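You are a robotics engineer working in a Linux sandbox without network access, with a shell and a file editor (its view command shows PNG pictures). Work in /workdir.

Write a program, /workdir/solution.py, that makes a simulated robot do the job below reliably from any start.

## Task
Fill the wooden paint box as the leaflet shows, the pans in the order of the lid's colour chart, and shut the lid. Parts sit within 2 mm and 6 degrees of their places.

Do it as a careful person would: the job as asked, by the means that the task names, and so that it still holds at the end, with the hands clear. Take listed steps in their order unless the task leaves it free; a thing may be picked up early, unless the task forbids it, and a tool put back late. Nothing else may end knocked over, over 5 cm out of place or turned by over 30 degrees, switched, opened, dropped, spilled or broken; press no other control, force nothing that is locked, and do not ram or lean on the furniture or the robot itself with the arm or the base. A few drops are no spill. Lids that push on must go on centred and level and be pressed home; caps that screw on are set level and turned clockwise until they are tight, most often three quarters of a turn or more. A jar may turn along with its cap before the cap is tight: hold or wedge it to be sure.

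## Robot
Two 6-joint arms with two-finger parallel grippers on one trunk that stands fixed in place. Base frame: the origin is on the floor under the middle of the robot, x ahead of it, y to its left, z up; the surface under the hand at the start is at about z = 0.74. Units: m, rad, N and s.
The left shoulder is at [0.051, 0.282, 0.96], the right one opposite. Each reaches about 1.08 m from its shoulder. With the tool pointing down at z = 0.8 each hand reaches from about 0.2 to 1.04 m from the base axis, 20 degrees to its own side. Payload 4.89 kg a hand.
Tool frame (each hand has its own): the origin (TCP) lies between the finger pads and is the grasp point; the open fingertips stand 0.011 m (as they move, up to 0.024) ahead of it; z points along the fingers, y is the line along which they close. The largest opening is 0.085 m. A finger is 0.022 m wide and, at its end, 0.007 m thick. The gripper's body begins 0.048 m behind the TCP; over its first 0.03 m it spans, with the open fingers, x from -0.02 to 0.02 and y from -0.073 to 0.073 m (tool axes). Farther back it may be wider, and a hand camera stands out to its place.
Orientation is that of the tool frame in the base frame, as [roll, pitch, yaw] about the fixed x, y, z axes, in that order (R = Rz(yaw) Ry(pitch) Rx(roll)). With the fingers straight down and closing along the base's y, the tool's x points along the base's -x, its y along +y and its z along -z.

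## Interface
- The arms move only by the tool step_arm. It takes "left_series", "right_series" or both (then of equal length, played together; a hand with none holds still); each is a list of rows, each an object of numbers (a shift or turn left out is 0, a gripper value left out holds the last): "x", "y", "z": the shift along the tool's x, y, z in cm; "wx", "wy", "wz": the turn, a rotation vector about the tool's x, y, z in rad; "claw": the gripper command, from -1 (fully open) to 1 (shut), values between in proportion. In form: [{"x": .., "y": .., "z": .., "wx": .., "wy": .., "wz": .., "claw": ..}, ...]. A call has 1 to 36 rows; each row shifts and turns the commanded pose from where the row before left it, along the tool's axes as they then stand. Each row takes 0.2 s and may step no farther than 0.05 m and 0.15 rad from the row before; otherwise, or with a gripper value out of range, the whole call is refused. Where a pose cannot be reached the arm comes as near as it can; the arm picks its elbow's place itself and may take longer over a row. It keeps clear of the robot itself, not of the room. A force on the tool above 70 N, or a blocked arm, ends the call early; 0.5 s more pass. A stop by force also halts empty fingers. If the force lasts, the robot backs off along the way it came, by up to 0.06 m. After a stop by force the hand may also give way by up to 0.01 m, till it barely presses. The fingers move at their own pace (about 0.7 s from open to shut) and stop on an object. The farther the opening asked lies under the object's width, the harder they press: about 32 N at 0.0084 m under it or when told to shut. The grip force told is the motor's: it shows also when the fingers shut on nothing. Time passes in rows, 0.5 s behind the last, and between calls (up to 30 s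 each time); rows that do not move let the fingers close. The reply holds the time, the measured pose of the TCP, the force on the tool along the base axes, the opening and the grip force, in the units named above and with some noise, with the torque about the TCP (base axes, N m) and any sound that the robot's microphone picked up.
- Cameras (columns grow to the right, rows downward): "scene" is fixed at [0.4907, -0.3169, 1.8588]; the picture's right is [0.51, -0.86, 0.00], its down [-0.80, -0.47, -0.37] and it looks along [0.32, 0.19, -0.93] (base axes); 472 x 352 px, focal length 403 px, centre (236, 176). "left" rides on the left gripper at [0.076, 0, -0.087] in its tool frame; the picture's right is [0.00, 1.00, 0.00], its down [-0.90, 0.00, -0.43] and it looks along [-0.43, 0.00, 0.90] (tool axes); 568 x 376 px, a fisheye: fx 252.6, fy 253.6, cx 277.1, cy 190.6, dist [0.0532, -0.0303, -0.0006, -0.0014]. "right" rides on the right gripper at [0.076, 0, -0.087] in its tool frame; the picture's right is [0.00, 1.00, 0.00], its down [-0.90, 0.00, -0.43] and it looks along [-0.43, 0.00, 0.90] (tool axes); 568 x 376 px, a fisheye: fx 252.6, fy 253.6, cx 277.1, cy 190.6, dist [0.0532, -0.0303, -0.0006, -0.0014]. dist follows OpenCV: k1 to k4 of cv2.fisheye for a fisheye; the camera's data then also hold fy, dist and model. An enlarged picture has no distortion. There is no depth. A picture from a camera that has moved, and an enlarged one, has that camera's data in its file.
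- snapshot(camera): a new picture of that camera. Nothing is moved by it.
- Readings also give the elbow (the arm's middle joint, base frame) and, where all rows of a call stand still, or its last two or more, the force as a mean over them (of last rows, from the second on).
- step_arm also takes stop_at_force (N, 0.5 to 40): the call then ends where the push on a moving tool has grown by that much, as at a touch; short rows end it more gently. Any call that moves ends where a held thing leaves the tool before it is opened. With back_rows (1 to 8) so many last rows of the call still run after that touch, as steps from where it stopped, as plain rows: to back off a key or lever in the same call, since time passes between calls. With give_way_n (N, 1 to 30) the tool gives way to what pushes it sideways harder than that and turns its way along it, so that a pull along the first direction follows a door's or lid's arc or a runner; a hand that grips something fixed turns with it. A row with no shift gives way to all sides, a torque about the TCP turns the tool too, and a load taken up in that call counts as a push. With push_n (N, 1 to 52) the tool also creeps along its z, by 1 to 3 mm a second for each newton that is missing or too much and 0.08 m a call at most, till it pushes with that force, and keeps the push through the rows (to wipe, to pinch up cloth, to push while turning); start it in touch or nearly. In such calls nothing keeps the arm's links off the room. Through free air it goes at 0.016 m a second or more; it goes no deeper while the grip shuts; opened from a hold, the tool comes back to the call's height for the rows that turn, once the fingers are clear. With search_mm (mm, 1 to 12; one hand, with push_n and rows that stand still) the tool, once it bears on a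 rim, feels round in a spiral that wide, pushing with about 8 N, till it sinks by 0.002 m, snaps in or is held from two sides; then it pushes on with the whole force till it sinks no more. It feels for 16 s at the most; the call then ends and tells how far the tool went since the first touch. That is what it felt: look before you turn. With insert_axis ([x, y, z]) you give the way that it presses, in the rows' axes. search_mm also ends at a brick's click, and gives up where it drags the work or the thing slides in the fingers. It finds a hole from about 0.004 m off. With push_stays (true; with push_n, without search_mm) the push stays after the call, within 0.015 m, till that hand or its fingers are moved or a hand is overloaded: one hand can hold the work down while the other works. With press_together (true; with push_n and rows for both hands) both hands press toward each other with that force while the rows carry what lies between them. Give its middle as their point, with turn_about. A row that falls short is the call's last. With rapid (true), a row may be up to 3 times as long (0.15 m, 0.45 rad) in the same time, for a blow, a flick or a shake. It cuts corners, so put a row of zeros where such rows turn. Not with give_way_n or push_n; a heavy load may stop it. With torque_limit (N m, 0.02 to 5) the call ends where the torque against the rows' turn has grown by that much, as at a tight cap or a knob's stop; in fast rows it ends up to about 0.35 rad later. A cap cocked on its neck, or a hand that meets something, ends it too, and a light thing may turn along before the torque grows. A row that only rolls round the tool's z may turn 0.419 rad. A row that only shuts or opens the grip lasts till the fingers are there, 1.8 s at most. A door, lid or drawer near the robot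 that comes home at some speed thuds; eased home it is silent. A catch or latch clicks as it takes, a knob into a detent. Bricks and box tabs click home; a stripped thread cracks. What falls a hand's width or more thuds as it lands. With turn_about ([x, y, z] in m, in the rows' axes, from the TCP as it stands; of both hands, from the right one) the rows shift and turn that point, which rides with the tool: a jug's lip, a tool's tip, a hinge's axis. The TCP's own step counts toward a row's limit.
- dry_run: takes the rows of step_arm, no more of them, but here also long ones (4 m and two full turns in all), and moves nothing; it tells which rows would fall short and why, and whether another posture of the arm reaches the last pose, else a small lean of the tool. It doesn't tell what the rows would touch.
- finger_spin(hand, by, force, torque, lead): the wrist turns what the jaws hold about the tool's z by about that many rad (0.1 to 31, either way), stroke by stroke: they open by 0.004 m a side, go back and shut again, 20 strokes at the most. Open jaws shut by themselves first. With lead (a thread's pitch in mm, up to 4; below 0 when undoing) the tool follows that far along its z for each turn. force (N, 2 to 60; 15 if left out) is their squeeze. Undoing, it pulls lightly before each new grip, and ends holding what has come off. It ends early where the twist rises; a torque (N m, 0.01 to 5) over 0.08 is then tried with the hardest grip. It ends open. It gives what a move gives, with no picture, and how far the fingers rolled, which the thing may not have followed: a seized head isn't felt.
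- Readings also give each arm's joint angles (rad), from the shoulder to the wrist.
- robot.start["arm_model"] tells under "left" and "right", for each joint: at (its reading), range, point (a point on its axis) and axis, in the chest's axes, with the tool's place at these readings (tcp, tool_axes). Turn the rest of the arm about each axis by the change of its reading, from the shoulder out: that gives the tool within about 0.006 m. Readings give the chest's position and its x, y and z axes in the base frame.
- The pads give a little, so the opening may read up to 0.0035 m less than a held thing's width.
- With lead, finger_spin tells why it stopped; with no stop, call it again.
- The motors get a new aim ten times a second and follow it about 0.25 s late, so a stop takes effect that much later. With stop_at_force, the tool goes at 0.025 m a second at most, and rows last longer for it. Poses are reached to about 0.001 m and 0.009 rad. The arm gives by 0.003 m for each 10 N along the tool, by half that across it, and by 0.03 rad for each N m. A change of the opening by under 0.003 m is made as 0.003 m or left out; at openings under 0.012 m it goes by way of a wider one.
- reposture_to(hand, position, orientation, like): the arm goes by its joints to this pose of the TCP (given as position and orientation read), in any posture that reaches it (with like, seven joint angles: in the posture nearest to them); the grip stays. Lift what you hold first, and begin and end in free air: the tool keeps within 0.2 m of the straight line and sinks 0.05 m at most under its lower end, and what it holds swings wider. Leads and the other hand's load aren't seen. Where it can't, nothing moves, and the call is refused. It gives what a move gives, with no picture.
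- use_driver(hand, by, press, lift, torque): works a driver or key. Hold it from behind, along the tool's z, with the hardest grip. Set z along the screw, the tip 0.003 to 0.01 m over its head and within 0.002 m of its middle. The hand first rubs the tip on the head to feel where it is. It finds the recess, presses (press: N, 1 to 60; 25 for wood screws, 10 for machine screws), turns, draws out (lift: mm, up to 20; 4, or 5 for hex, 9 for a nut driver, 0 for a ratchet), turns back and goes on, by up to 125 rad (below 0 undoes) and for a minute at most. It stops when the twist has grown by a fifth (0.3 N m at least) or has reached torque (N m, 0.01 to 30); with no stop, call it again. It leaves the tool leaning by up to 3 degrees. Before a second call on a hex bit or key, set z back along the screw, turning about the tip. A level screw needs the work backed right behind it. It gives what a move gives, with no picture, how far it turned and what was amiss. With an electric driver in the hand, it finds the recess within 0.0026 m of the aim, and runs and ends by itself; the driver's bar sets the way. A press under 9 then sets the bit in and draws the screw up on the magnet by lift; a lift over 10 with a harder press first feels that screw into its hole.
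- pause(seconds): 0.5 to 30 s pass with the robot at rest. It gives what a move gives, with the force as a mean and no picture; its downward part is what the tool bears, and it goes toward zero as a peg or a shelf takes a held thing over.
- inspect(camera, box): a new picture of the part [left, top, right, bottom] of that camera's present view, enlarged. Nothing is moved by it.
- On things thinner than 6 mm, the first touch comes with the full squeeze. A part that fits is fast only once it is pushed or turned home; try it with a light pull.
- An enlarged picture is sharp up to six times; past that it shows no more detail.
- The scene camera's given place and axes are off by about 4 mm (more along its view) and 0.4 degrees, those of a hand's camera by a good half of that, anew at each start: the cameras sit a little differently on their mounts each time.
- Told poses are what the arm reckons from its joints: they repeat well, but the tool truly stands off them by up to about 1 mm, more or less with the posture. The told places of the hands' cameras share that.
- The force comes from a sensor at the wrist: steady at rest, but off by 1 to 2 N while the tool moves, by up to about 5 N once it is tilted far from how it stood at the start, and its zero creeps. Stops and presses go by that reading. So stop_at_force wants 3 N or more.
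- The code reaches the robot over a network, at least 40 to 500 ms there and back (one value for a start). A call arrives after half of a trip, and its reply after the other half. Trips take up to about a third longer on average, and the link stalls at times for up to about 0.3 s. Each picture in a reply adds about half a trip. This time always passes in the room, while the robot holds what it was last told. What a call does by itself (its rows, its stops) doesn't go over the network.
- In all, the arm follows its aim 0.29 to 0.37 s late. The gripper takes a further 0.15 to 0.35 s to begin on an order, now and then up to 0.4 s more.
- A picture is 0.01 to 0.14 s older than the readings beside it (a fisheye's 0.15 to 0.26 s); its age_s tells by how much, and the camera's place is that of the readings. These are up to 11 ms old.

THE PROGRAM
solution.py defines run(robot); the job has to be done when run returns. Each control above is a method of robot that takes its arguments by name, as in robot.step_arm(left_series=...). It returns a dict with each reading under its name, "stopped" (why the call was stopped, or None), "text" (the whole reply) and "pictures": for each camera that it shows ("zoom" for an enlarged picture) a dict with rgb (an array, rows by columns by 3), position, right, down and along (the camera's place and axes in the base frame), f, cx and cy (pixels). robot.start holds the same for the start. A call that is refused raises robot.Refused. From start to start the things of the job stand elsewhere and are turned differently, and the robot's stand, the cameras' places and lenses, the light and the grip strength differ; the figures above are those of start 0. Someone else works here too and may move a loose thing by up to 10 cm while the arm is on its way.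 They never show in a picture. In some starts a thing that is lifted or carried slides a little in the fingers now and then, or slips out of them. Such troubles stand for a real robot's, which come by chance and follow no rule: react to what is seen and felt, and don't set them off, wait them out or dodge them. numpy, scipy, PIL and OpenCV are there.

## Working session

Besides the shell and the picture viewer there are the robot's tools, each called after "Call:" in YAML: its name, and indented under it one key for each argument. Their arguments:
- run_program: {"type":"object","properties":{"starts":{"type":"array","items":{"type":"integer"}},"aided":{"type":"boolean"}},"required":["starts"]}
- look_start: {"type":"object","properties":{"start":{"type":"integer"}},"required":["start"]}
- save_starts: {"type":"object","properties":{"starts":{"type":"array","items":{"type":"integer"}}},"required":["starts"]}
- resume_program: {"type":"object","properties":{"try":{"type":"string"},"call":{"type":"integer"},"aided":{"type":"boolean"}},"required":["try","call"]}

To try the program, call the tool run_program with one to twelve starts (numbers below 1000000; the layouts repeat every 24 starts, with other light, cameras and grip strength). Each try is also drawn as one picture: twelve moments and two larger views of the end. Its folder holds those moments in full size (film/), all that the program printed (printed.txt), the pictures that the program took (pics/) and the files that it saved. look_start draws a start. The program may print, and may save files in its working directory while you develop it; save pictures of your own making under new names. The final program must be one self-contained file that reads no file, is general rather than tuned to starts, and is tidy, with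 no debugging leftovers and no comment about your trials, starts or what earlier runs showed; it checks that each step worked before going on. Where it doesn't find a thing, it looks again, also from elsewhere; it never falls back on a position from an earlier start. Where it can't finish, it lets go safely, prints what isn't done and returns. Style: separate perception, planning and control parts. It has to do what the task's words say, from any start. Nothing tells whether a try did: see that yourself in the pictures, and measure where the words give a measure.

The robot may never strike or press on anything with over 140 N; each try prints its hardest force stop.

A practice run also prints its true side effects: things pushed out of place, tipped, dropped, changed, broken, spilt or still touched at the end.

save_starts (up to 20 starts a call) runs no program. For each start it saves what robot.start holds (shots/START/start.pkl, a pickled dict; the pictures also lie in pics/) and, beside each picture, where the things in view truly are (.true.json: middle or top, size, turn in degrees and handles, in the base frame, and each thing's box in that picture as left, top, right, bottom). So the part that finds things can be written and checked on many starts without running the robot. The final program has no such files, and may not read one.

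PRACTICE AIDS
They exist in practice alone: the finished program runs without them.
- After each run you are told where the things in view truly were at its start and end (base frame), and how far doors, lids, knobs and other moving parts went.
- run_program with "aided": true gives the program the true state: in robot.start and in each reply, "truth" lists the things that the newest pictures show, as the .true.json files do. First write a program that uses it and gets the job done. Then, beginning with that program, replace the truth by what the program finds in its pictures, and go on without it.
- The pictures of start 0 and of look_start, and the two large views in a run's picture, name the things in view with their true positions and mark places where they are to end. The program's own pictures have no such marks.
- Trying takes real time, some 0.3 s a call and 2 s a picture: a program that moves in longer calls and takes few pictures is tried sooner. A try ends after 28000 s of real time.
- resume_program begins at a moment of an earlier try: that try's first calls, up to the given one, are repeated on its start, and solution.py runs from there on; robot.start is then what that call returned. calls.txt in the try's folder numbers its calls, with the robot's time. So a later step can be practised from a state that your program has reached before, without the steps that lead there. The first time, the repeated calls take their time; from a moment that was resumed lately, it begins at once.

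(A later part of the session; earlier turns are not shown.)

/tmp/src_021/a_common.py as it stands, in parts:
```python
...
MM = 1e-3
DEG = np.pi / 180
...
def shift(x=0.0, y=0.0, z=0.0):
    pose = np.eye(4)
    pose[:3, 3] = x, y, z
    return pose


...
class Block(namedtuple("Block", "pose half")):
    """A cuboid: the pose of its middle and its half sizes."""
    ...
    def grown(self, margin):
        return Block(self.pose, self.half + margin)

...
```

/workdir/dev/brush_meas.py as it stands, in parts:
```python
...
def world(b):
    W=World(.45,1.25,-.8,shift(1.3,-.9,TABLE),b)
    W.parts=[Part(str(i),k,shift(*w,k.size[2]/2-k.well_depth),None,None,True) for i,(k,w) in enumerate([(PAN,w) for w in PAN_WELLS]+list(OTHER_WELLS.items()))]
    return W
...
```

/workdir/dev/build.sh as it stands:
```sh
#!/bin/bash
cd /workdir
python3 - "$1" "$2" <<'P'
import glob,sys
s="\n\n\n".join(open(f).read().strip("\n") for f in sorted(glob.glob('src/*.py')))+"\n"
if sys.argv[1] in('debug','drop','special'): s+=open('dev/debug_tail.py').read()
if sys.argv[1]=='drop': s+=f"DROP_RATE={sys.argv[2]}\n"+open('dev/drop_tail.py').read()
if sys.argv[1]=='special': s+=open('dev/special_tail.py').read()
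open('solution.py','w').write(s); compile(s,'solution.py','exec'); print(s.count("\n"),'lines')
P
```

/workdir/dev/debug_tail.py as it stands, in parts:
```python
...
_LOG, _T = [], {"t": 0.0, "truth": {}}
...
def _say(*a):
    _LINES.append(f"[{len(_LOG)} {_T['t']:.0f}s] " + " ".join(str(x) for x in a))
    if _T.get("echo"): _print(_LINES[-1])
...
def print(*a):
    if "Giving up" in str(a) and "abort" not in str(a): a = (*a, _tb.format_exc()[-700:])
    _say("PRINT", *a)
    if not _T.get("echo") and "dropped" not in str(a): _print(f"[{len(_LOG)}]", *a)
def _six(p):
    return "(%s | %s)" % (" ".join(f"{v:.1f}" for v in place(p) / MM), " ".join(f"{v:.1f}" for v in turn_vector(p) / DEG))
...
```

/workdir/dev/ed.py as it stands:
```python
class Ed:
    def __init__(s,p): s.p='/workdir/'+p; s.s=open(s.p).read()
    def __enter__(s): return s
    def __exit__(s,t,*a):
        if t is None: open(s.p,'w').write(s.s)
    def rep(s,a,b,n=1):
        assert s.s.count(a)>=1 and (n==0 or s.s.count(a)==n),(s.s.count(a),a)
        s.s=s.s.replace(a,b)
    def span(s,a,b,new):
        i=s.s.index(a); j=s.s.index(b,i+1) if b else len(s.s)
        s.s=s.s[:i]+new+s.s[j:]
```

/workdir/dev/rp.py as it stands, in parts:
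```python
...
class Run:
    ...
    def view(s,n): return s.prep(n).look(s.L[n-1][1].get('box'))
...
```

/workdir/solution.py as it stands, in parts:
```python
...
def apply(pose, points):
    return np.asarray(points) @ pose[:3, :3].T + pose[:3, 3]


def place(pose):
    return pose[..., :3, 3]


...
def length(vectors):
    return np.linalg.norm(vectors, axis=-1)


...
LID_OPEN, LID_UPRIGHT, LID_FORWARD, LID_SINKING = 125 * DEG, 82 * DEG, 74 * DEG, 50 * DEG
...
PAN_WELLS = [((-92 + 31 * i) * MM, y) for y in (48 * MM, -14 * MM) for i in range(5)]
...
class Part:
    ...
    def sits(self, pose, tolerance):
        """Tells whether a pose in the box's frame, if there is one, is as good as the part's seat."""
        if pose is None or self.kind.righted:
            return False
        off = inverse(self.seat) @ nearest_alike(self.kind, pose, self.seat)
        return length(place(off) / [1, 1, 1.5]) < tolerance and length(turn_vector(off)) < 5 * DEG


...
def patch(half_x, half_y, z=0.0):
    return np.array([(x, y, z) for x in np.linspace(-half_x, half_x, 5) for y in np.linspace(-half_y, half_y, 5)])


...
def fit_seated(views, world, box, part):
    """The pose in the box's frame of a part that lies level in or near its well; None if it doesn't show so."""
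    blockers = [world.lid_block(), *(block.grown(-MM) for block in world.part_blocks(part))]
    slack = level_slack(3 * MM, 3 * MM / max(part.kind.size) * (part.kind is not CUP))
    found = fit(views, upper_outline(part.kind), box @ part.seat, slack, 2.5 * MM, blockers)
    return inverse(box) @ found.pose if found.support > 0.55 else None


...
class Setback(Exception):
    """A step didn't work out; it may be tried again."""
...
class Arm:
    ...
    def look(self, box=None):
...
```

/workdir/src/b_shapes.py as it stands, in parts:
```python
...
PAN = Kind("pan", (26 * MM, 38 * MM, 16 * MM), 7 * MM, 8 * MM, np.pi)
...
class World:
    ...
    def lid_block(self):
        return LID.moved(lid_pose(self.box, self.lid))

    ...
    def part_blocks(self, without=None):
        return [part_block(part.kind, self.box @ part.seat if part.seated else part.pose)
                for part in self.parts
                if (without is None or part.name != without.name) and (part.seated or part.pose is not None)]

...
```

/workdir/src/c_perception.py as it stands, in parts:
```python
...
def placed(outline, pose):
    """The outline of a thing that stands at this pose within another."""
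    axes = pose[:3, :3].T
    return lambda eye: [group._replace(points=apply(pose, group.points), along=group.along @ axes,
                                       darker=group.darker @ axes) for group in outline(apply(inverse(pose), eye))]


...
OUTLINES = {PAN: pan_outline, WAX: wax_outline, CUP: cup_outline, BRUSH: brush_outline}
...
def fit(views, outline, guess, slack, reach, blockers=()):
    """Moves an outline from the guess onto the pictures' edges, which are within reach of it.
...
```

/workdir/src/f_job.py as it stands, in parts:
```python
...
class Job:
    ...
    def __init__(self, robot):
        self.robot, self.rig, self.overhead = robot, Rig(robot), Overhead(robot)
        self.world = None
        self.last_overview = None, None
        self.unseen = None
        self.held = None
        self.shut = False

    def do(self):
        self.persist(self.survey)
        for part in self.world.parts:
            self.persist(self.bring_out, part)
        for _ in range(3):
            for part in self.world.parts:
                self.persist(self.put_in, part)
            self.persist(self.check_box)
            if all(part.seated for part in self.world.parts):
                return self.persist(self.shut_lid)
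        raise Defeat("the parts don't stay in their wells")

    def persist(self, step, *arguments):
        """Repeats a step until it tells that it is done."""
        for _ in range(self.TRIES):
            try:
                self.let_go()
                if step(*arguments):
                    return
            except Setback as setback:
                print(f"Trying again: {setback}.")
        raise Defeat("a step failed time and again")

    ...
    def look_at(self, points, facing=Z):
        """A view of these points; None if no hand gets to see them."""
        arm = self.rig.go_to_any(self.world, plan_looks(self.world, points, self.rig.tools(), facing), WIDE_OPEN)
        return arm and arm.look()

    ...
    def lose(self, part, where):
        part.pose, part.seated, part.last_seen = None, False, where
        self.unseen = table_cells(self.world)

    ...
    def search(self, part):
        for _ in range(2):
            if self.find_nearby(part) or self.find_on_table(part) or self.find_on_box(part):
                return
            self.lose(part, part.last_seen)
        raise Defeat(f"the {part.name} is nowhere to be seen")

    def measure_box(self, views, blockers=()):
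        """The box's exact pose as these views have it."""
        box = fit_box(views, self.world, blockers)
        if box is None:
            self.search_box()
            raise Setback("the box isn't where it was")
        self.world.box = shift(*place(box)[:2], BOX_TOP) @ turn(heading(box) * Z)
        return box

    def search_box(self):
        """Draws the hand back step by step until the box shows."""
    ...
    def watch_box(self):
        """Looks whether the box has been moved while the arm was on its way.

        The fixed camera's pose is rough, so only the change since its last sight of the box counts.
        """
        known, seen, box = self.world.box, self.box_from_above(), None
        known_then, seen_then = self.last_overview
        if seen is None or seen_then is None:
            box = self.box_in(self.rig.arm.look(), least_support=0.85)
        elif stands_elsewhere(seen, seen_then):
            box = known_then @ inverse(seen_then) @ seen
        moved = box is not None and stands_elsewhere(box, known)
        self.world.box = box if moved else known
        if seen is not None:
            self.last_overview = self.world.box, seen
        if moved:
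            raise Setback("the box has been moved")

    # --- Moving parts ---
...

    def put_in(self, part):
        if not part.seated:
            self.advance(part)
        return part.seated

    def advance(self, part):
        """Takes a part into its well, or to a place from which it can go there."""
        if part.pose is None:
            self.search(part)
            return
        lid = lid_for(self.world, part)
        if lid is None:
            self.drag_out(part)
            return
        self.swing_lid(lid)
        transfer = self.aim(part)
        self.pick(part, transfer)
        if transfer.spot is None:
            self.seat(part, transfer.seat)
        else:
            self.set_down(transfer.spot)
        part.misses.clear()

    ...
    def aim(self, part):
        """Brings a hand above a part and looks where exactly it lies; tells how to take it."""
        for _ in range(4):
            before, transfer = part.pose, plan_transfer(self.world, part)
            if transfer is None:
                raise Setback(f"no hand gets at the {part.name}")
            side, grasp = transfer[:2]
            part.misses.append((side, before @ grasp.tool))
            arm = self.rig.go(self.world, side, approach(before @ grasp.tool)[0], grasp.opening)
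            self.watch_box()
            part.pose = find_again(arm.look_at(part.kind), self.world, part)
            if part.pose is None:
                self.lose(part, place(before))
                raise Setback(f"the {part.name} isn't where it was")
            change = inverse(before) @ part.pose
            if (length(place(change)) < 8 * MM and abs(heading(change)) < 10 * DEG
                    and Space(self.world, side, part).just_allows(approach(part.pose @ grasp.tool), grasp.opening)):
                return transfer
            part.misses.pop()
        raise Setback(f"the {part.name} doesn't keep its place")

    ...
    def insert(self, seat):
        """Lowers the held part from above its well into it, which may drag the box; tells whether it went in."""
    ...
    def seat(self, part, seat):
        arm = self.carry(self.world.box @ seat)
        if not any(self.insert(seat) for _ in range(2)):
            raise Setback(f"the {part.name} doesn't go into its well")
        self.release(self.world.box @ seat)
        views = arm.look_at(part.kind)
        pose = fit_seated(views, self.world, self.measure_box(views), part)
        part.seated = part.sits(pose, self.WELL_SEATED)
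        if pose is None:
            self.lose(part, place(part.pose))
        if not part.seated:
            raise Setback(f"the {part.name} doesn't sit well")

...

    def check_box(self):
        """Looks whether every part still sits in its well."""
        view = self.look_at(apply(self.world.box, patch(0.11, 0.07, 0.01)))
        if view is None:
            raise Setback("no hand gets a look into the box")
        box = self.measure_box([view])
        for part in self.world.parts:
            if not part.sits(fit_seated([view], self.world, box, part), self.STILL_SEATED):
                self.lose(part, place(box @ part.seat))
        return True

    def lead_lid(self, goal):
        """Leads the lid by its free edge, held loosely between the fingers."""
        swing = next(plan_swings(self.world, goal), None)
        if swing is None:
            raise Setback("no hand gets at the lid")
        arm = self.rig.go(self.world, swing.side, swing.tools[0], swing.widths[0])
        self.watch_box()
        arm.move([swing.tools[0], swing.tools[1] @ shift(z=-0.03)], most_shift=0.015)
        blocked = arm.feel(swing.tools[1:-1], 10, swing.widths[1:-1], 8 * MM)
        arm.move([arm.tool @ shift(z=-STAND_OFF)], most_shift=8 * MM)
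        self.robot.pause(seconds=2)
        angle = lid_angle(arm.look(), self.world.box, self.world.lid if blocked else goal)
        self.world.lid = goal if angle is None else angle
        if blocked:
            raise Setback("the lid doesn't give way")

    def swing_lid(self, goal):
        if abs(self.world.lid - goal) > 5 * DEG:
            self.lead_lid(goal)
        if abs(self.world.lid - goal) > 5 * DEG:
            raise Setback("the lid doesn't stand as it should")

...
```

```bash
cd /workdir; export OMP_NUM_THREADS=1 OPENBLAS_NUM_THREADS=1; cat > dev/t11.py <<'P'
import sys,re; sys.path.insert(0,'/workdir/dev')
from brush_meas import *
def sup(views,W,box,blockers=()):
    W=copy.copy(W);W.box=box
    contents = [placed(OUTLINES[part.kind], part.seat) for part in W.parts if part.seated and part.kind is PAN]
    blockers = [*blockers, W.lid_block(), *(block.grown(-MM) for block in W.part_blocks())]
    outline=lambda eye:[group for each in (box_outline, *contents) for group in each(eye)]
    slack = 5 * MM, 5 * MM, 0.5 * MM, 0.1 * DEG, 0.1 * DEG, 2 * DEG
    return max((fit(views, outline, W.box, slack, reach, blockers) for reach in (2 * MM, 6 * MM)),key=lambda f:f.support)
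S=[]
for d in sorted(glob.glob('runs/019_*')+glob.glob('runs/020_*')):
    for l in open(d+'/trace.txt'):
        m=re.search(r'fit_box sup (\S+) (\S+)',l)
        if m: S.append(max(float(m[1]),float(m[2])))
print(len(S),np.percentile(S,[0,.5,1,2,5,10,25,50]))
for d in sorted(glob.glob('runs/020_*'))[:2]:
    R=Run(os.path.basename(d))
    for k,l in enumerate(R.trace):
        m=re.match(r'\[(\d+) .*fit_box',l)
        if m and 'fit_held' in R.trace[k+1]:
            n=int(m[1]);v=R.view(n);W=R.world(n);b=W.box
            bl=[Block(v.tool@shift(z=.02),np.array([.016,.022,.012]))]
            t=time.time()
            T=np.array([[sup([v],W,b@shift(i*.031,j*.062),bl).support for i in range(-3,4)] for j in (-1,0,1)])
            print(n,'%.2f'%T[1,3],' | '.join(' '.join('%2d'%(99*x) for x in r) for r in T),'%.1fs'%(time.time()-t))
P
python dev/t11.py
```

```text
650 [0.51  0.752 0.775 0.8   0.82  0.84  0.87  0.91 ]
43 1.00 52 53 52 99 59  0  0 | 33 40 48 99 71 77 57 | 16 17 23 55 39 66 52 0.7s
56 0.96 63 81 41 62 40 40  0 | 47 60 41 95 58 71 70 | 21 22 21 35 26 28 68 1.2s
69 0.90 73 83 63 47 43 32 33 | 62 57 81 89 68 46 31 | 28 27 23 25 19 16 16 1.5s
82 0.86 35 64 53 56 36 27 27 | 47 60 69 85 76 62 35 | 24 33 25 21 21 16 12 2.0s
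95 0.91 39 48 52 48 33 31 23 | 31 37 75 90 71 72 54 | 24 23 31 38 30 27 21 2.3s
108 0.90  9 13 21 42 55 62 84 | 37 41 51 89 64 68 52 | 21 22 26 56 29 28 42 4.1s
121 0.86 31 32 30 45 24 46 64 | 54 59 47 85 71 57 63 | 16 25 23 50 56 36 27 2.8s
135 0.95 70 68 63 56 46 27 13 | 62 73 86 93 81 70 58 | 30 28 39 45 50 59 60 3.5s
149 0.80 63 74 55 49 38 29 12 | 55 72 71 79 73 65 47 | 28 31 44 48 53 56 66 3.6s
162 0.82 31 62 62 51 44 38 26 | 25 56 74 81 69 68 56 | 21 23 36 52 56 50 46 3.9s
187 0.87 43 31 39 55 31 24 22 | 45 25 49 85 47 40 37 | 51 30 25 46 27 17 18 4.0s
200 0.88  0 37  0 73 30 21 16 | 63 28 33 87 45 32 28 | 49 17 28 50 32 28 25 3.5s
215 0.87 31 40 48 52 49 46 40 | 46 75 80 86 82 79 71 | 28 22 26 26 25 22 13 4.0s
38 1.00 58 59 52 99 67  0  0 | 30 39 47 99 74 88 52 | 12 16 24 56 44 86 48 0.7s
51 0.90 64 80 41 81 61 40  0 | 51 60 37 88 61 75 76 | 25 24 25 41 26 27 85 1.1s
64 0.92 74 81 73 67 59 39 34 | 52 72 82 90 68 46 34 | 33 31 29 31 22 16 16 1.5s
77 0.91 36 72 66 69 54 48 38 | 37 56 75 90 80 71 35 | 20 32 31 28 26 19 13 1.9s
91 0.98 60 31 30 44 31 23 18 | 54 32 67 96 63 41 21 | 34 18 22 17 14 15 14 2.1s
105 0.97 13 21 33 56 70 79 88 | 42 45 57 96 64 87 55 | 21 23 25 49 27 28 51 2.6s
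119 0.85 12 29 31 35 32 38 34 | 62 64 66 84 75 59 54 | 21 22 22 49 60 42 46 3.2s
134 0.89 78 66 60 49 37 20 32 | 79 77 84 88 75 65 36 | 36 34 52 59 61 63 29 3.6s
148 0.89 67 65 61 56 32 27 29 | 52 46 81 88 68 57 44 | 21 22 28 35 54 57 46 3.9s
162 0.92 27 68 68 56 46 41 31 | 25 66 87 90 81 80 61 | 20 26 55 64 67 63 55 4.9s
175 0.96 31 27 38 57 29 28 28 | 33 25 61 95 55 47 44 | 49 28 37 61 36 29 26 4.2s
189 0.85  0 28  0 62 30 26 22 |  0 16 35 83 40 33 26 | 21 21 33 45 25 23 19 3.9s
204 0.88 14 33 45 54 58 58 52 | 40 67 75 87 89 91 84 | 36 36 37 33 36 32 47 4.4s
```

```bash
cd /workdir; cp solution.py dev/solution_025.py; python - <<'P'
import sys; sys.path.insert(0,'dev')
from ed import Ed
with Ed('src/f_job.py') as e:
    e.rep('''        self.held = None
        self.shut = False
''','''        self.held = None
        self.in_doubt = False
        self.shut = False
''')
    e.span('''        for part in self.world.parts:
            self.persist(self.bring_out, part)''','''    def persist(''','''        parts = self.world.parts
        for part in parts:
            self.persist(self.bring_out, part)
        for count in range(len(parts)):
            self.persist(self.put_in, parts[:count + 1])
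        self.persist(self.complete)
        self.persist(self.shut_lid)

''')
    e.rep('''        if box is None:
            self.search_box()
''','''        if box is None:
            self.in_doubt = True
            self.search_box()
''')
    e.rep('''        if moved:
            raise Setback("the box has been moved")''','''        if moved:
            self.in_doubt = True
            raise Setback("the box has been moved")''')
    e.span('''    def put_in(self, part):''','''    def advance(''','''    def put_in(self, parts):
        """Attends to the first of the parts that isn't in its well; tells whether there is none."""
        if self.in_doubt and any(part.seated for part in parts):
            self.check_box()
        due = next((part for part in parts if not part.seated), None)
        if due:
            self.advance(due)
        return due is None

    def complete(self):
        """Tells whether a look into the box shows all the parts in their wells."""
        self.in_doubt |= all(part.seated for part in self.world.parts)
        return self.put_in(self.world.parts)

''')
    e.rep('''        if not any(self.insert(seat) for _ in range(2)):
''','''        self.watch_box()
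        if not any(self.insert(seat) for _ in range(2)):
            self.in_doubt = True
''')
    e.span('''    def check_box(self):''','''    def lead_lid(''','''    def check_box(self):
        """Looks whether the parts that were put in sit in their own wells, for from close by all wells look alike."""
        self.swing_lid(LID_OPEN)
        view = self.look_at(apply(self.world.box, patch(0.11, 0.07, 0.01)))
        if view is None:
            raise Setback("no hand gets a look into the box")
        self.watch_box()
        box = self.measure_box([view])
        for part in self.world.parts:
            if part.seated and not part.sits(fit_seated([view], self.world, box, part), self.STILL_SEATED):
                self.lose(part, place(box @ part.seat))
        self.in_doubt = False

''')
P
cat > dev/alias_tail.py <<'P'

# ---- makes the program believe that the box stood a whole well's pitch away ----
_RNG = np.random.default_rng()
_PICK = [int(i) for i in _RNG.permutation(8)[:3]]
_ALIAS = {_PICK[0]: True, _PICK[1]: True, _PICK[2]: False}
_seat, _watch = Job.seat, Job.watch_box
def _watch_alias(job):
    if job.held:
        job.rig.arm.look(); _say("HOVER")
    if _T.pop("blind", False): return
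    _watch(job)
def _seat_alias(job, part, seat):
    W = job.world; i = W.parts.index(part)
    if i in _ALIAS:
        _T["blind"] = not _ALIAS.pop(i)
        ds = [np.subtract(w, PAN_WELLS[i]) for w in PAN_WELLS[i + 1:]]
        ds = [d for d in ds if length(d) < 0.1]
        d = shift(*ds[_RNG.integers(len(ds))])
        print("fake", part.name, _six(d), "blind" * _T["blind"])
        box, seen = job.last_overview
        W.box = W.box @ d
        job.last_overview = box @ d, (None if seen is None else seen @ d)
    return _seat(job, part, seat)
Job.seat, Job.watch_box = _seat_alias, _watch_alias
P
dev/build.sh debug; cat dev/alias_tail.py >> solution.py; python -m py_compile solution.py
```

```text
2295 lines
```

Call:
run_program:
  starts: [2027,2016,2018,2020,2022,2024]

```text
start 2027: the program ran to its end; ended at 934 s after 425 calls; force stops 0; side effects: none; picture: runs/026_start2027/film.png
truly, at the start (base frame, m): wooden paint box middle [0.747, -0.164, 0.751], turned -80.0 degrees; large green pan middle [0.649, 0.181, 0.748], turned -78.0 degrees; large red pan middle [0.875, 0.014, 0.748], turned -105.0 degrees; large blue pan middle [0.82, 0.076, 0.748], turned 78.0 degrees; large black pan middle [0.909, 0.084, 0.748], turned 1.0 degrees; large pink pan middle [0.855, 0.189, 0.748], turned -50.0 degrees; large orange pan middle [0.864, -0.524, 0.748], turned 7.0 degrees; large purple pan middle [0.754, -0.37, 0.748], turned 7.0 degrees; steel water cup middle [0.711, -0.448, 0.751], turned -64.0 degrees; white wax block middle [1.034, 0.035, 0.747], turned -22.0 degrees; travel brush middle [0.909, -0.379, 0.747], turned 174.0 degrees; paint box lid middle [0.889, -0.139, 0.824], turned to 125.0 degrees (shut 0.0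, open 125.0)
truly, at the end (base frame, m): wooden paint box middle [0.745, -0.168, 0.751], turned -79.0 degrees; large green pan middle [0.725, -0.141, 0.763], turned -79.0 degrees; large red pan middle [0.786, -0.129, 0.763], turned 101.0 degrees; large blue pan middle [0.713, -0.08, 0.763], turned 101.0 degrees; large yellow pan middle [0.774, -0.068, 0.763], turned -79.0 degrees; large black pan middle [0.737, -0.202, 0.763], turned -79.0 degrees; large pink pan middle [0.792, -0.159, 0.763], turned -79.0 degrees; large brown pan middle [0.731, -0.171, 0.763], turned -79.0 degrees; large teal pan middle [0.719, -0.11, 0.763], turned -79.0 degrees; large orange pan middle [0.78, -0.098, 0.763], turned 101.0 degrees; large purple pan middle [0.798, -0.189, 0.763], turned -79.0 degrees; steel water cup middle [0.805, -0.24, 0.761], turned -53.0 degrees; white wax block middle [0.747, -0.252, 0.764], turned -79.0 degrees; travel brush middle [0.684, -0.179, 0.765], turned 167.0 degrees
truly, parts that move: paint box lid turns from 0 (shut) to 125 (open) degrees: 125 at the start, -0 to 125 on the way, -0 at the end
[152] fake red pan (62.0 0.0 0.0 | 0.0 0.0 0.0) 
[155] Trying again: the box has been moved.
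[206] fake purple pan (-31.0 -62.0 0.0 | 0.0 0.0 0.0) 
[218] Trying again: the box isn't where it was.
[252] fake blue pan (93.0 0.0 0.0 | 0.0 0.0 0.0) blind
[263] Trying again: the box has been moved.
[426] The box is filled and shut.
cpu 161s sim 934s calls 426

start 2016: the program ran to its end; ended at 366 s after 184 calls; force stops 0; side effects: none; picture: runs/026_start2016/film.png
truly, at the start (base frame, m): wooden paint box middle [0.873, -0.013, 0.751], turned 20.0 degrees; large green pan middle [0.679, 0.326, 0.748], turned 79.0 degrees; large red pan middle [0.681, 0.19, 0.748], turned -14.0 degrees; large blue pan middle [0.8, 0.231, 0.748], turned 87.0 degrees; large yellow pan middle [0.887, 0.157, 0.748], turned -62.0 degrees; large black pan middle [0.973, 0.22, 0.748], turned 80.0 degrees; large pink pan middle [0.687, 0.093, 0.748], turned -158.0 degrees; large brown pan middle [0.722, -0.333, 0.748], turned 88.0 degrees; large teal pan middle [0.825, -0.301, 0.748], turned 108.0 degrees; large orange pan middle [0.682, -0.245, 0.748], turned -155.0 degrees; large purple pan middle [0.765, -0.175, 0.748], turned -64.0 degrees; steel water cup middle [0.695, -0.059, 0.751], turned -178.0 degrees; white wax block middle [0.94, 0.341, 0.747], turned -109.0 degrees; travel brush middle [0.909, -0.276, 0.747], turned 153.0 degrees; paint box lid middle [0.824, 0.122, 0.824], turned to 125.0 degrees (shut 0.0, open 125.0)
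truly, at the end (base frame, m): wooden paint box middle [0.872, -0.016, 0.751], turned 20.0 degrees; large green pan middle [0.679, 0.326, 0.748], turned 79.0 degrees; large red pan middle [0.827, 0.019, 0.763], turned 20.0 degrees; large blue pan middle [0.8, 0.231, 0.748], turned 87.0 degrees; large yellow pan middle [0.769, -0.002, 0.763], turned 20.0 degrees; large black pan middle [0.973, 0.22, 0.748], turned 80.0 degrees; large pink pan middle [0.856, 0.03, 0.763], turned -160.0 degrees; large brown pan middle [0.722, -0.333, 0.748], turned 88.0 degrees; large teal pan middle [0.825, -0.301, 0.748], turned 108.0 degrees; large orange pan middle [0.798, 0.009, 0.763], turned -160.0 degrees; large purple pan middle [0.877, -0.029, 0.763], turned 20.0 degrees; steel water cup middle [0.695, -0.059, 0.751], turned -178.0 degrees; white wax block middle [0.94, 0.341, 0.747], turned -109.0 degrees; travel brush middle [0.909, -0.276, 0.747], turned 153.0 degrees; paint box lid middle [0.822, 0.12, 0.824], turned to 125.0 degrees (shut 0.0, open 125.0); paint box leaflet middle [1.077, -0.387, 0.873], turned -87.0 degrees
truly, parts that move: paint box lid turns from 0 (shut) to 125 (open) degrees: 125 at the start, 125 to 125 on the way, 125 at the end
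61] Trying again: the box has been moved.
[162] Trying again: the left arm has no clear way.
[163] Trying again: the left arm has no clear way.
[164] Trying again: the left arm has no clear way.
[165] Trying again: the left arm has no clear way.
[166] Trying again: the left arm has no clear way.
[167] Trying again: the left arm has no clear way.
[168] Trying again: the left arm has no clear way.
[169] Trying again: the left arm has no clear way.
[170] Trying again: the left arm has no clear way.
[171] Trying again: the left arm has no clear way.
[172] Trying again: the left arm has no clear way.
[173] Trying again: the left arm has no clear way.
[174] Trying again: the left arm has no clear way.
[175] Trying again: the left arm has no clear way.
[176] Trying again: the left arm has no clear way.
[177] Trying again: the left arm has no clear way.
[178] Trying again: the left arm has no clear way.
[179] Trying again: the left arm has no clear way.
[180] Trying again: the left arm has no clear way.
[181] Trying again: the left arm has no clear way.
[182] Trying again: the left arm has no clear way.
[182] Giving up: a step failed time and again (Defeat). Traceback (most recent call last):
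  File "solution.py", line 2200, in run
    step()
    ~~~~^^
  File "solution.py", line 1787, in do
    self.persist(self.put_in, parts[:count + 1])
    ~~~~~~~~~~~~^^^^^^^^^^^^^^^^^^^^^^^^^^^^^^^^
  File "solution.py", line 1800, in persist
    raise Defeat("a step failed time and again")
<run_path>.Defeat: a step failed time and again

[185] Giving up: the left arm has no clear way (Setback). Traceback (most recent call last):
  File "solution.py", line 2200, in run
    step()
    ~~~~^^
  File "solution.py", line 1809, in withdraw
    self.rig.park(self.world)
    ~~~~~~~~~~~~~^^^^^^^^^^^^
  File "solution.py", line 1760, in park
    self.go(world, self.arm.side, parked(self.arm.side), self.arm.width)
    ~~~~~~~^^^^^^^^^^^^^^^^^^^^^^^^^^^^^^^^^^^^^^^^^^^^^^^^^^^^^^^^^^^^^
  File "solution.py", line 1747, in go
    raise Setback(f"the {side} arm has no clear way")
<run_path>.Setback: the left arm has no clear way

[185] Not done: the purple pan isn't in its place; the blue pan isn't in its place; the teal pan isn't in its place; the green pan isn't in its place; the brown pan isn't in its place; the black pan isn't in its place; the wax block isn't in its place; the water cup isn't in its place; the brush isn't in its place; the lid isn't shut.
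cpu 56s sim 366s calls 185

start 2018: the program ran to its end; ended at 663 s after 337 calls; force stops 0; side effects: none; picture: runs/026_start2018/film.png
truly, at the start (base frame, m): wooden paint box middle [0.88, -0.118, 0.751], turned -16.0 degrees; large green pan middle [0.822, 0.098, 0.748], turned -105.0 degrees; large red pan middle [0.693, -0.249, 0.748], turned 57.0 degrees; large blue pan middle [0.638, 0.201, 0.748], turned -119.0 degrees; large yellow pan middle [0.715, 0.221, 0.748], turned 152.0 degrees; large black pan middle [0.661, -0.034, 0.748], turned -149.0 degrees; large pink pan middle [0.657, 0.119, 0.748], turned 138.0 degrees; large brown pan middle [0.611, -0.274, 0.748], turned -47.0 degrees; large teal pan middle [0.635, -0.198, 0.748], turned -167.0 degrees; large orange pan middle [0.689, -0.317, 0.748], turned -79.0 degrees; large purple pan middle [0.578, -0.363, 0.748], turned -12.0 degrees; steel water cup middle [0.77, -0.413, 0.751], turned -163.0 degrees; white wax block middle [0.917, 0.12, 0.747], turned 39.0 degrees; travel brush middle [0.861, -0.403, 0.747], turned 151.0 degrees; paint box lid middle [0.92, 0.021, 0.824], turned to 125.0 degrees (shut 0.0, open 125.0); paint box leaflet middle [1.011, -0.523, 0.873], turned -91.0 degrees
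truly, at the end (base frame, m): wooden paint box middle [0.88, -0.118, 0.751], turned -16.0 degrees; large green pan middle [0.848, -0.124, 0.763], turned -16.0 degrees; large red pan middle [0.865, -0.064, 0.763], turned -16.0 degrees; large blue pan middle [0.788, -0.107, 0.763], turned 164.0 degrees; large yellow pan middle [0.805, -0.047, 0.763], turned -16.0 degrees; large black pan middle [0.908, -0.14, 0.763], turned 164.0 degrees; large pink pan middle [0.895, -0.072, 0.763], turned 164.0 degrees; large brown pan middle [0.878, -0.132, 0.763], turned -16.0 degrees; large teal pan middle [0.818, -0.115, 0.763], turned 164.0 degrees; large orange pan middle [0.835, -0.055, 0.763], turned -16.0 degrees; large purple pan middle [0.924, -0.081, 0.763], turned -16.0 degrees; steel water cup middle [0.972, -0.097, 0.761], turned -104.0 degrees; white wax block middle [0.956, -0.154, 0.764], turned -16.0 degrees; travel brush middle [0.863, -0.178, 0.765], turned -130.0 degrees
truly, parts that move: paint box lid turns from 0 (shut) to 125 (open) degrees: 125 at the start, -0 to 125 on the way, -0 at the end
[34] Trying again: the yellow pan isn't where it was.
[43] fake yellow pan (62.0 0.0 0.0 | 0.0 0.0 0.0) 
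[43] Trying again: the left arm has no clear way.
[50] Trying again: the box has been moved.
[96] fake red pan (-31.0 -62.0 0.0 | 0.0 0.0 0.0) 
[99] Trying again: the box has been moved.
[146] fake purple pan (-62.0 -62.0 0.0 | 0.0 0.0 0.0) blind
[151] Trying again: the box isn't where it was.
[338] The box is filled and shut.
cpu 71s sim 663s calls 338

start 2020: the program ran to its end; ended at 1024 s after 493 calls; force stops 0; side effects: none; picture: runs/026_start2020/film.png
truly, at the start (base frame, m): wooden paint box middle [0.882, -0.095, 0.751], turned 3.0 degrees; large green pan middle [0.57, 0.205, 0.748], turned -79.0 degrees; large red pan middle [0.779, 0.063, 0.748], turned 82.0 degrees; large blue pan middle [0.639, 0.155, 0.748], turned -96.0 degrees; large black pan middle [0.815, 0.175, 0.748], turned -145.0 degrees; large pink pan middle [0.687, -0.149, 0.748], turned 147.0 degrees; large brown pan middle [0.72, -0.232, 0.748], turned -180.0 degrees; large teal pan middle [0.551, -0.204, 0.748], turned 35.0 degrees; large orange pan middle [0.624, -0.292, 0.748], turned 22.0 degrees; large purple pan middle [0.781, -0.451, 0.748], turned 51.0 degrees; steel water cup middle [0.705, -0.407, 0.751], turned 95.0 degrees; white wax block middle [0.629, 0.031, 0.747], turned 117.0 degrees; travel brush middle [0.801, -0.297, 0.747], turned 146.0 degrees; paint box lid middle [0.875, 0.049, 0.824], turned to 125.0 degrees (shut 0.0, open 125.0)
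truly, at the end (base frame, m): wooden paint box middle [0.882, -0.095, 0.751], turned 3.0 degrees; large green pan middle [0.853, -0.111, 0.763], turned -177.0 degrees; large red pan middle [0.85, -0.049, 0.763], turned -177.0 degrees; large blue pan middle [0.791, -0.114, 0.763], turned -177.0 degrees; large yellow pan middle [0.788, -0.052, 0.763], turned 2.0 degrees; large black pan middle [0.915, -0.108, 0.763], turned -178.0 degrees; large pink pan middle [0.881, -0.047, 0.763], turned -177.0 degrees; large brown pan middle [0.884, -0.109, 0.763], turned -177.0 degrees; large teal pan middle [0.822, -0.113, 0.763], turned 3.0 degrees; large orange pan middle [0.819, -0.051, 0.763], turned 3.0 degrees; large purple pan middle [0.912, -0.046, 0.763], turned 3.0 degrees; steel water cup middle [0.963, -0.045, 0.761], turned 143.0 degrees; white wax block middle [0.966, -0.105, 0.764], turned -177.0 degrees; travel brush middle [0.886, -0.157, 0.765], turned -112.0 degrees
truly, parts that move: paint box lid turns from 0 (shut) to 125 (open) degrees: 125 at the start, -0 to 125 on the way, -0 at the end
[84] fake orange pan (93.0 0.0 0.0 | 0.0 0.0 0.0) 
[84] Trying again: the right arm has no clear way.
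[91] Trying again: the box has been moved.
[149] fake pink pan (-62.0 -62.0 0.0 | 0.0 0.0 0.0) 
[152] Trying again: the box has been moved.
[236] fake green pan (62.0 0.0 0.0 | 0.0 0.0 0.0) blind
[246] Trying again: the box has been moved.
[288] Trying again: the black pan doesn't go into its well.
[318] Trying again: the black pan doesn't go into its well.
[347] Trying again: the black pan doesn't go into its well.
[377] Trying again: the black pan doesn't go into its well.
[494] The box is filled and shut.
cpu 110s sim 1024s calls 494

start 2022: the program ran to its end; ended at 686 s after 363 calls; force stops 0; side effects: none; picture: runs/026_start2022/film.png
truly, at the start (base frame, m): wooden paint box middle [0.735, -0.062, 0.751], turned 152.0 degrees; large green pan middle [0.933, 0.088, 0.748], turned 66.0 degrees; large red pan middle [0.722, 0.108, 0.748], turned -94.0 degrees; large blue pan middle [0.842, 0.121, 0.748], turned -29.0 degrees; large yellow pan middle [0.886, 0.184, 0.748], turned -153.0 degrees; large black pan middle [0.768, 0.225, 0.748], turned 84.0 degrees; large pink pan middle [0.633, 0.141, 0.748], turned 179.0 degrees; large brown pan middle [0.578, -0.324, 0.748], turned -130.0 degrees; large teal pan middle [0.732, -0.368, 0.748], turned -120.0 degrees; large orange pan middle [0.534, -0.197, 0.748], turned 73.0 degrees; large purple pan middle [0.891, -0.262, 0.748], turned -117.0 degrees; steel water cup middle [0.76, -0.292, 0.751], turned 89.0 degrees; white wax block middle [0.539, 0.237, 0.747], turned -178.0 degrees; travel brush middle [0.822, -0.301, 0.747], turned 158.0 degrees; paint box lid middle [0.668, -0.19, 0.824], turned to 125.0 degrees (shut 0.0, open 125.0)
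truly, at the end (base frame, m): wooden paint box middle [0.733, -0.063, 0.751], turned 153.0 degrees; large green pan middle [0.766, -0.064, 0.763], turned -27.0 degrees; large brown pan middle [0.738, -0.05, 0.763], turned 152.0 degrees; travel brush middle [0.761, -0.007, 0.765], turned 38.0 degrees
truly, parts that move: paint box lid turns from 0 (shut) to 125 (open) degrees: 125 at the start, -0 to 125 on the way, -0 at the end
[56] fake orange pan (31.0 0.0 0.0 | 0.0 0.0 0.0) blind
[68] Trying again: the box has been moved.
[143] fake purple pan (0.0 -62.0 0.0 | 0.0 0.0 0.0) 
[147] Trying again: the box has been moved.
[180] fake blue pan (31.0 0.0 0.0 | 0.0 0.0 0.0) 
[193] Trying again: the box has been moved.
[364] The box is filled and shut.
cpu 88s sim 686s calls 364

start 2024: the program ran to its end; ended at 734 s after 388 calls; force stops 0; side effects: none; picture: runs/026_start2024/film.png
truly, at the start (base frame, m): wooden paint box middle [0.846, -0.083, 0.751], turned 10.0 degrees; large green pan middle [0.614, 0.166, 0.748], turned -21.0 degrees; large red pan middle [0.569, -0.117, 0.748], turned 158.0 degrees; large blue pan middle [0.736, 0.091, 0.748], turned -84.0 degrees; large yellow pan middle [0.562, 0.25, 0.748], turned 129.0 degrees; large black pan middle [0.555, 0.033, 0.748], turned -176.0 degrees; large pink pan middle [0.886, 0.169, 0.748], turned 32.0 degrees; large brown pan middle [0.711, -0.304, 0.748], turned 60.0 degrees; large teal pan middle [0.657, -0.423, 0.748], turned -152.0 degrees; large orange pan middle [0.61, -0.359, 0.748], turned -45.0 degrees; large purple pan middle [0.647, -0.071, 0.748], turned 29.0 degrees; steel water cup middle [0.725, -0.232, 0.751], turned -158.0 degrees; white wax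 block middle [0.824, 0.197, 0.747], turned 35.0 degrees; travel brush middle [0.813, -0.326, 0.747], turned 172.0 degrees; paint box lid middle [0.821, 0.059, 0.824], turned to 125.0 degrees (shut 0.0, open 125.0)
truly, at the end (base frame, m): wooden paint box middle [0.844, -0.085, 0.751], turned 10.0 degrees; large red pan middle [0.806, -0.043, 0.763], turned -170.0 degrees; large blue pan middle [0.756, -0.115, 0.763], turned 10.0 degrees; large yellow pan middle [0.745, -0.054, 0.763], turned -170.0 degrees; large pink pan middle [0.837, -0.038, 0.763], turned -170.0 degrees; large brown pan middle [0.847, -0.099, 0.763], turned 9.0 degrees; large teal pan middle [0.786, -0.11, 0.763], turned -170.0 degrees; large orange pan middle [0.776, -0.049, 0.763], turned 10.0 degrees; large purple pan middle [0.867, -0.033, 0.763], turned 10.0 degrees; steel water cup middle [0.918, -0.026, 0.761], turned -103.0 degrees; travel brush middle [0.856, -0.147, 0.765], turned -105.0 degrees
truly, parts that move: paint box lid turns from 0 (shut) to 125 (open) degrees: 125 at the start, -0 to 125 on the way, -0 at the end
[55] fake orange pan (62.0 -62.0 0.0 | 0.0 0.0 0.0) 
[59] Trying again: the box has been moved.
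[140] fake purple pan (-31.0 -62.0 0.0 | 0.0 0.0 0.0) 
[144] Trying again: the box has been moved.
[195] fake teal pan (62.0 0.0 0.0 | 0.0 0.0 0.0) blind
[205] Trying again: the box has been moved.
[247] Trying again: the brown pan doesn't go into its well.
[389] The box is filled and shut.
cpu 87s sim 734s calls 389
```

```bash
cd /workdir; t(){ echo "== $1"; awk -v a=$2 -v b=$3 '{n=substr($1,2)+0; if(n>=a&&n<=b)print}' runs/026_start$1/trace.txt | cut -c1-150; }; t 2016 100 165; t 2020 236 415 | grep -v -e HOVER -e PICK -e distinct -e RELEASE | head -70
```

```text
== 2016
[100 205s] HOVER
[101 205s] find_box 870.7,-12.3,762.0@19.1
[102 205s] fit_box sup 0.93 0.93 (-0.6 -0.2 0.3 | -0.0 0.1 -0.3) 873.3,-13.7,762.3@19.5
[102 205s] fit_held sup 0.90 0.90 max 0.90 (0.1 0.0 0.1 | -0.0 -0.1 0.2)
[104 211s] RELEASE off (-0.1 -0.0 -0.4 | -0.3 0.5 0.2) w 38.0 F [-0.3 -1.  -0.4]
[107 214s] fit_box sup 0.94 0.94 (0.0 -0.3 0.3 | -0.1 0.1 0.0) 873.4,-13.9,762.3@19.5
[107 214s] fit_seated orange pan True sup 1.00 (0.1 0.1 0.0 | 0.0 -0.0 -0.2)
[110 222s] find_box 870.4,-11.8,762.0@19.1
[111 222s] distinct red pan 681.6,189.4,748.0@165.7 q768
[111 222s] PICK red pan left tilt 5 w38 o50 
[117 238s] HOVER
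[118 238s] find_box 870.5,-11.9,762.0@19.1
[119 238s] fit_box sup 0.94 0.93 (0.4 0.7 0.6 | 0.0 0.1 0.2) 873.6,-13.1,762.6@19.7
[119 238s] fit_held sup 0.84 0.84 max 0.84 (-0.1 -0.0 0.0 | 0.0 0.1 0.2)
[121 243s] RELEASE off (-0.4 -0.0 0.1 | -0.2 0.2 -0.2) w 38.0 F [ 0.9 -1.   0.3]
[124 247s] fit_box sup 0.93 0.93 (-0.0 -0.2 0.4 | -0.0 0.1 -0.0) 873.4,-13.2,762.4@19.7
[124 247s] fit_seated red pan True sup 0.98 (0.1 0.1 0.0 | -0.0 -0.0 0.5)
[127 257s] find_box False
[128 257s] find_box 872.3,-14.4,762.0@19.7
[129 257s] distinct pink pan 688.1,93.2,748.0@22.0 q765
[129 257s] PICK pink pan right tilt 25 w38 o50 
[135 271s] HOVER
[136 271s] find_box 870.4,-11.8,762.0@19.2
[137 271s] fit_box sup 0.95 0.95 (-0.2 -0.2 0.1 | 0.0 0.2 -0.3) 873.3,-13.5,762.1@19.5
[137 271s] fit_held sup 0.83 0.83 max 0.83 (0.1 0.0 0.1 | -0.0 0.0 -0.2)
[139 276s] STOP row 8 (right hand): the force on the tool changed by as muc
[140 282s] STOP row 3 (right hand): it sank and bears again, or is held fro
[140 282s] wiggle_down the right tool went since the first touch: [-0.0019, -0.003, 0.0001] / stopped in row 3 (right hand): it sank and bears again, 
[140 282s] RELEASE off (-0.9 -0.1 -0.4 | -0.4 -0.6 -0.3) w 38.0 F [-1.9 -1.1 -0.7]
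[143 286s] fit_box sup 0.94 0.94 (-0.0 0.5 0.3 | 0.0 0.2 0.2) 871.6,-15.7,762.3@19.6
[143 286s] fit_seated pink pan True sup 1.00 (-0.0 -0.2 0.0 | -0.0 -0.0 0.0)
[146 296s] find_box 868.6,-14.0,762.0@19.4
[147 296s] distinct 
[147 296s] PRINT Trying again: the purple pan isn't where it was.
[147 296s] SEARCH purple pan [ 0.766 -0.176  0.748]
[149 302s] distinct teal pan 825.5,-301.2,748.0@108.3 q477; brush 909.0,-275.9,747.0@-89.5 q471; purple pan 677.7,-197.5,748.0@112.9 q385; brown pan 7
[149 302s] search 677.7,-197.5,748.0@112.9
[152 314s] find_box 868.6,-14.2,762.0@19.3
[153 314s] distinct purple pan 678.0,-197.6,748.0@112.8 q767
[153 314s] PICK purple pan left tilt 5 w38 o50 
[157 323s] PRINT fake purple pan (-31.0 -62.0 0.0 | 0.0 0.0 0.0) 
[160 333s] HOVER
[161 333s] find_box 868.7,-14.3,762.0@19.2
[161 333s] PRINT Trying again: the box has been moved.
[162 335s] PRINT Trying again: the left arm has no clear way.
[163 336s] PRINT Trying again: the left arm has no clear way.
[164 337s] PRINT Trying again: the left arm has no clear way.
[165 338s] PRINT Trying again: the left arm has no clear way.
== 2020
[236 439s] PRINT fake green pan (62.0 0.0 0.0 | 0.0 0.0 0.0) blind
[239 444s] fit_box sup 0.65 0.65 (0.6 -0.5 -0.8 | 0.0 0.0 -0.4) 943.8,-91.2,761.2@2.9
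[239 444s] fit_held sup 0.96 0.95 max 0.96 (0.1 0.0 0.0 | 0.0 -0.2 0.3)
[244 452s] fit_box sup 0.68 0.67 (-0.5 -0.4 -0.9 | -0.0 0.0 -0.1) 943.7,-91.3,761.1@2.9
[244 452s] fit_seated green pan True sup 1.00 (0.2 0.3 0.0 | -0.0 -0.0 -0.2)
[246 456s] find_box 879.0,-102.7,762.0@2.6
[246 456s] PRINT Trying again: the box has been moved.
[249 460s] find_box 879.1,-102.6,762.0@2.6
[249 460s] fit_box sup 0.84 0.84 (-0.9 0.8 -0.4 | 0.1 -0.0 -0.1) 881.1,-93.3,761.6@3.1
[249 460s] fit_seated yellow pan True sup 1.00 (-0.3 0.1 -0.0 | -0.0 -0.0 -0.5)
[249 460s] fit_seated orange pan True sup 1.00 (-0.1 0.0 -0.0 | -0.0 -0.0 0.1)
[249 460s] fit_seated red pan True sup 1.00 (-0.0 0.3 -0.0 | -0.0 0.0 0.1)
[249 460s] fit_seated pink pan True sup 1.00 (0.2 0.3 0.0 | -0.0 0.0 0.1)
[249 460s] fit_seated purple pan True sup 1.00 (0.3 -0.1 -0.0 | -0.0 0.0 -0.0)
[249 460s] fit_seated blue pan True sup 1.00 (0.2 -0.1 -0.0 | 0.0 -0.0 -0.1)
[249 460s] fit_seated teal pan True sup 1.00 (-0.4 -0.7 -0.0 | 0.0 -0.0 0.1)
[249 460s] fit_seated green pan True sup 0.66 (-0.9 -1.3 0.0 | 0.0 -0.0 -0.1)
[251 466s] find_box 879.1,-102.6,762.0@2.6
[259 477s] find_box 879.2,-102.6,762.0@2.6
[260 477s] fit_box sup 0.79 0.79 (0.6 -0.9 -0.6 | 0.1 0.0 -0.0) 881.7,-94.1,761.4@3.1
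[260 477s] fit_held sup 0.83 0.83 max 0.83 (0.1 0.0 0.1 | 0.0 -0.2 -0.2)
[265 486s] fit_box sup 0.83 0.83 (-0.3 -0.6 -0.5 | 0.1 0.1 0.0) 881.8,-94.6,761.5@3.1
[265 486s] fit_seated brown pan True sup 1.00 (-0.0 0.3 0.0 | -0.0 -0.0 0.4)
[268 498s] find_box 879.1,-102.6,762.0@2.6
[277 516s] find_box False
[278 516s] find_box False
[279 516s] fit_box sup 0.83 0.83 (0.4 -0.8 0.4 | -0.0 0.1 -0.1) 882.2,-95.4,762.4@3.0
[279 516s] fit_held sup 0.69 0.69 max 0.69 (-0.1 -0.0 0.1 | -0.0 -0.1 0.0)
[281 520s] STOP row 5 (left hand): the force on the tool changed by as much
[282 538s] wiggle_down the left tool went since the first touch: [-0.0002, -0.0028, -0.0001] / head pan, tilt: [-0.353, 0.78]
[284 539s] fit_box sup 0.78 0.78 (0.2 0.0 0.3 | -0.0 0.1 0.0) 882.4,-95.4,762.3@3.0
[284 539s] fit_held sup 0.76 0.76 max 0.76 (-0.1 0.0 0.1 | 0.0 -0.1 0.0)
[286 543s] STOP row 5 (left hand): the force on the tool changed by as much
[287 560s] wiggle_down the left tool went since the first touch: [0.003, 0.0008, -0.0001] / head pan, tilt: [-0.353, 0.78]
[288 562s] PRINT Trying again: the black pan doesn't go into its well.
[296 579s] find_box 879.1,-102.6,762.0@2.6
[296 579s] fit_box sup 0.82 0.82 (0.3 0.3 0.2 | -0.0 0.0 -0.0) 882.6,-95.1,762.2@3.0
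[296 579s] fit_seated yellow pan True sup 1.00 (-0.4 0.1 -0.0 | -0.0 -0.0 -0.8)
[296 579s] fit_seated orange pan True sup 1.00 (-0.3 0.1 -0.0 | -0.0 -0.0 0.3)
[296 579s] fit_seated red pan True sup 1.00 (-0.1 0.4 -0.0 | -0.0 -0.0 0.3)
[296 579s] fit_seated pink pan True sup 1.00 (-0.0 0.3 -0.0 | -0.0 0.0 0.3)
[296 579s] fit_seated purple pan True sup 1.00 (0.1 0.0 -0.0 | -0.0 0.0 0.1)
[296 579s] fit_seated blue pan True sup 1.00 (0.2 0.1 -0.0 | 0.0 -0.0 0.1)
[296 579s] fit_seated teal pan True sup 1.00 (-0.5 -0.5 -0.0 | -0.0 -0.0 -0.1)
[296 579s] fit_seated green pan True sup 0.59 (-0.4 2.0 0.0 | 0.0 0.0 0.2)
[296 579s] fit_seated brown pan True sup 1.00 (-0.0 0.1 0.0 | -0.0 0.0 0.4)
[299 591s] find_box False
[300 591s] find_box False
[308 603s] find_box 879.3,-102.6,762.0@2.6
[309 603s] fit_box sup 0.86 0.85 (-0.7 0.8 -0.7 | -0.1 0.1 0.1) 881.9,-94.3,761.3@3.0
[309 603s] fit_held sup 0.82 0.82 max 0.82 (-0.1 -0.0 0.4 | 0.0 -0.0 0.0)
[311 608s] STOP row 5 (right hand): the force on the tool changed by as muc
[312 625s] wiggle_down the right tool went since the first touch: [0.0007, -0.0029, -0.0001] / head pan, tilt: [-0.353, 0.78]
[314 627s] fit_box sup 0.87 0.86 (-0.0 -0.2 -0.7 | -0.1 0.1 -0.0) 881.8,-94.5,761.3@3.0
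[314 627s] fit_held sup 0.84 0.84 max 0.84 (-0.1 -0.0 0.4 | 0.0 -0.1 -0.1)
[316 631s] STOP row 5 (right hand): the force on the tool changed by as muc
[317 648s] wiggle_down the right tool went since the first touch: [0.0025, 0.0005, 0.0] / head pan, tilt: [-0.353, 0.78]
[318 649s] PRINT Trying again: the black pan doesn't go into its well.
[321 657s] STOP row 13 (right hand): the force on the tool changed by as mu
[326 665s] find_box 879.1,-102.6,762.0@2.6
[326 665s] fit_box sup 0.83 0.83 (-0.4 1.2 -0.4 | 0.1 -0.0 0.1) 881.4,-93.3,761.6@3.1
[326 665s] fit_seated yellow pan True sup 1.00 (-0.3 0.1 -0.0 | -0.0 -0.0 -0.5)
[326 665s] fit_seated orange pan True sup 1.00 (-0.2 0.1 -0.0 | -0.0 -0.0 0.2)
[326 665s] fit_seated red pan True sup 1.00 (-0.0 0.4 -0.0 | -0.0 0.0 0.1)
[326 665s] fit_seated pink pan True sup 1.00 (0.1 0.3 0.0 | -0.0 0.0 0.1)
[326 665s] fit_seated purple pan True sup 1.00 (0.3 -0.0 -0.0 | -0.0 0.0 0.1)
[326 665s] fit_seated blue pan True sup 1.00 (0.2 -0.1 -0.0 | 0.0 -0.0 -0.1)
[326 665s] fit_seated teal pan True sup 1.00 (-0.5 -0.7 -0.0 | 0.0 -0.0 -0.0)
[326 665s] fit_seated green pan True sup 0.66 (-0.9 -1.3 0.0 | 0.0 0.0 -0.3)
```

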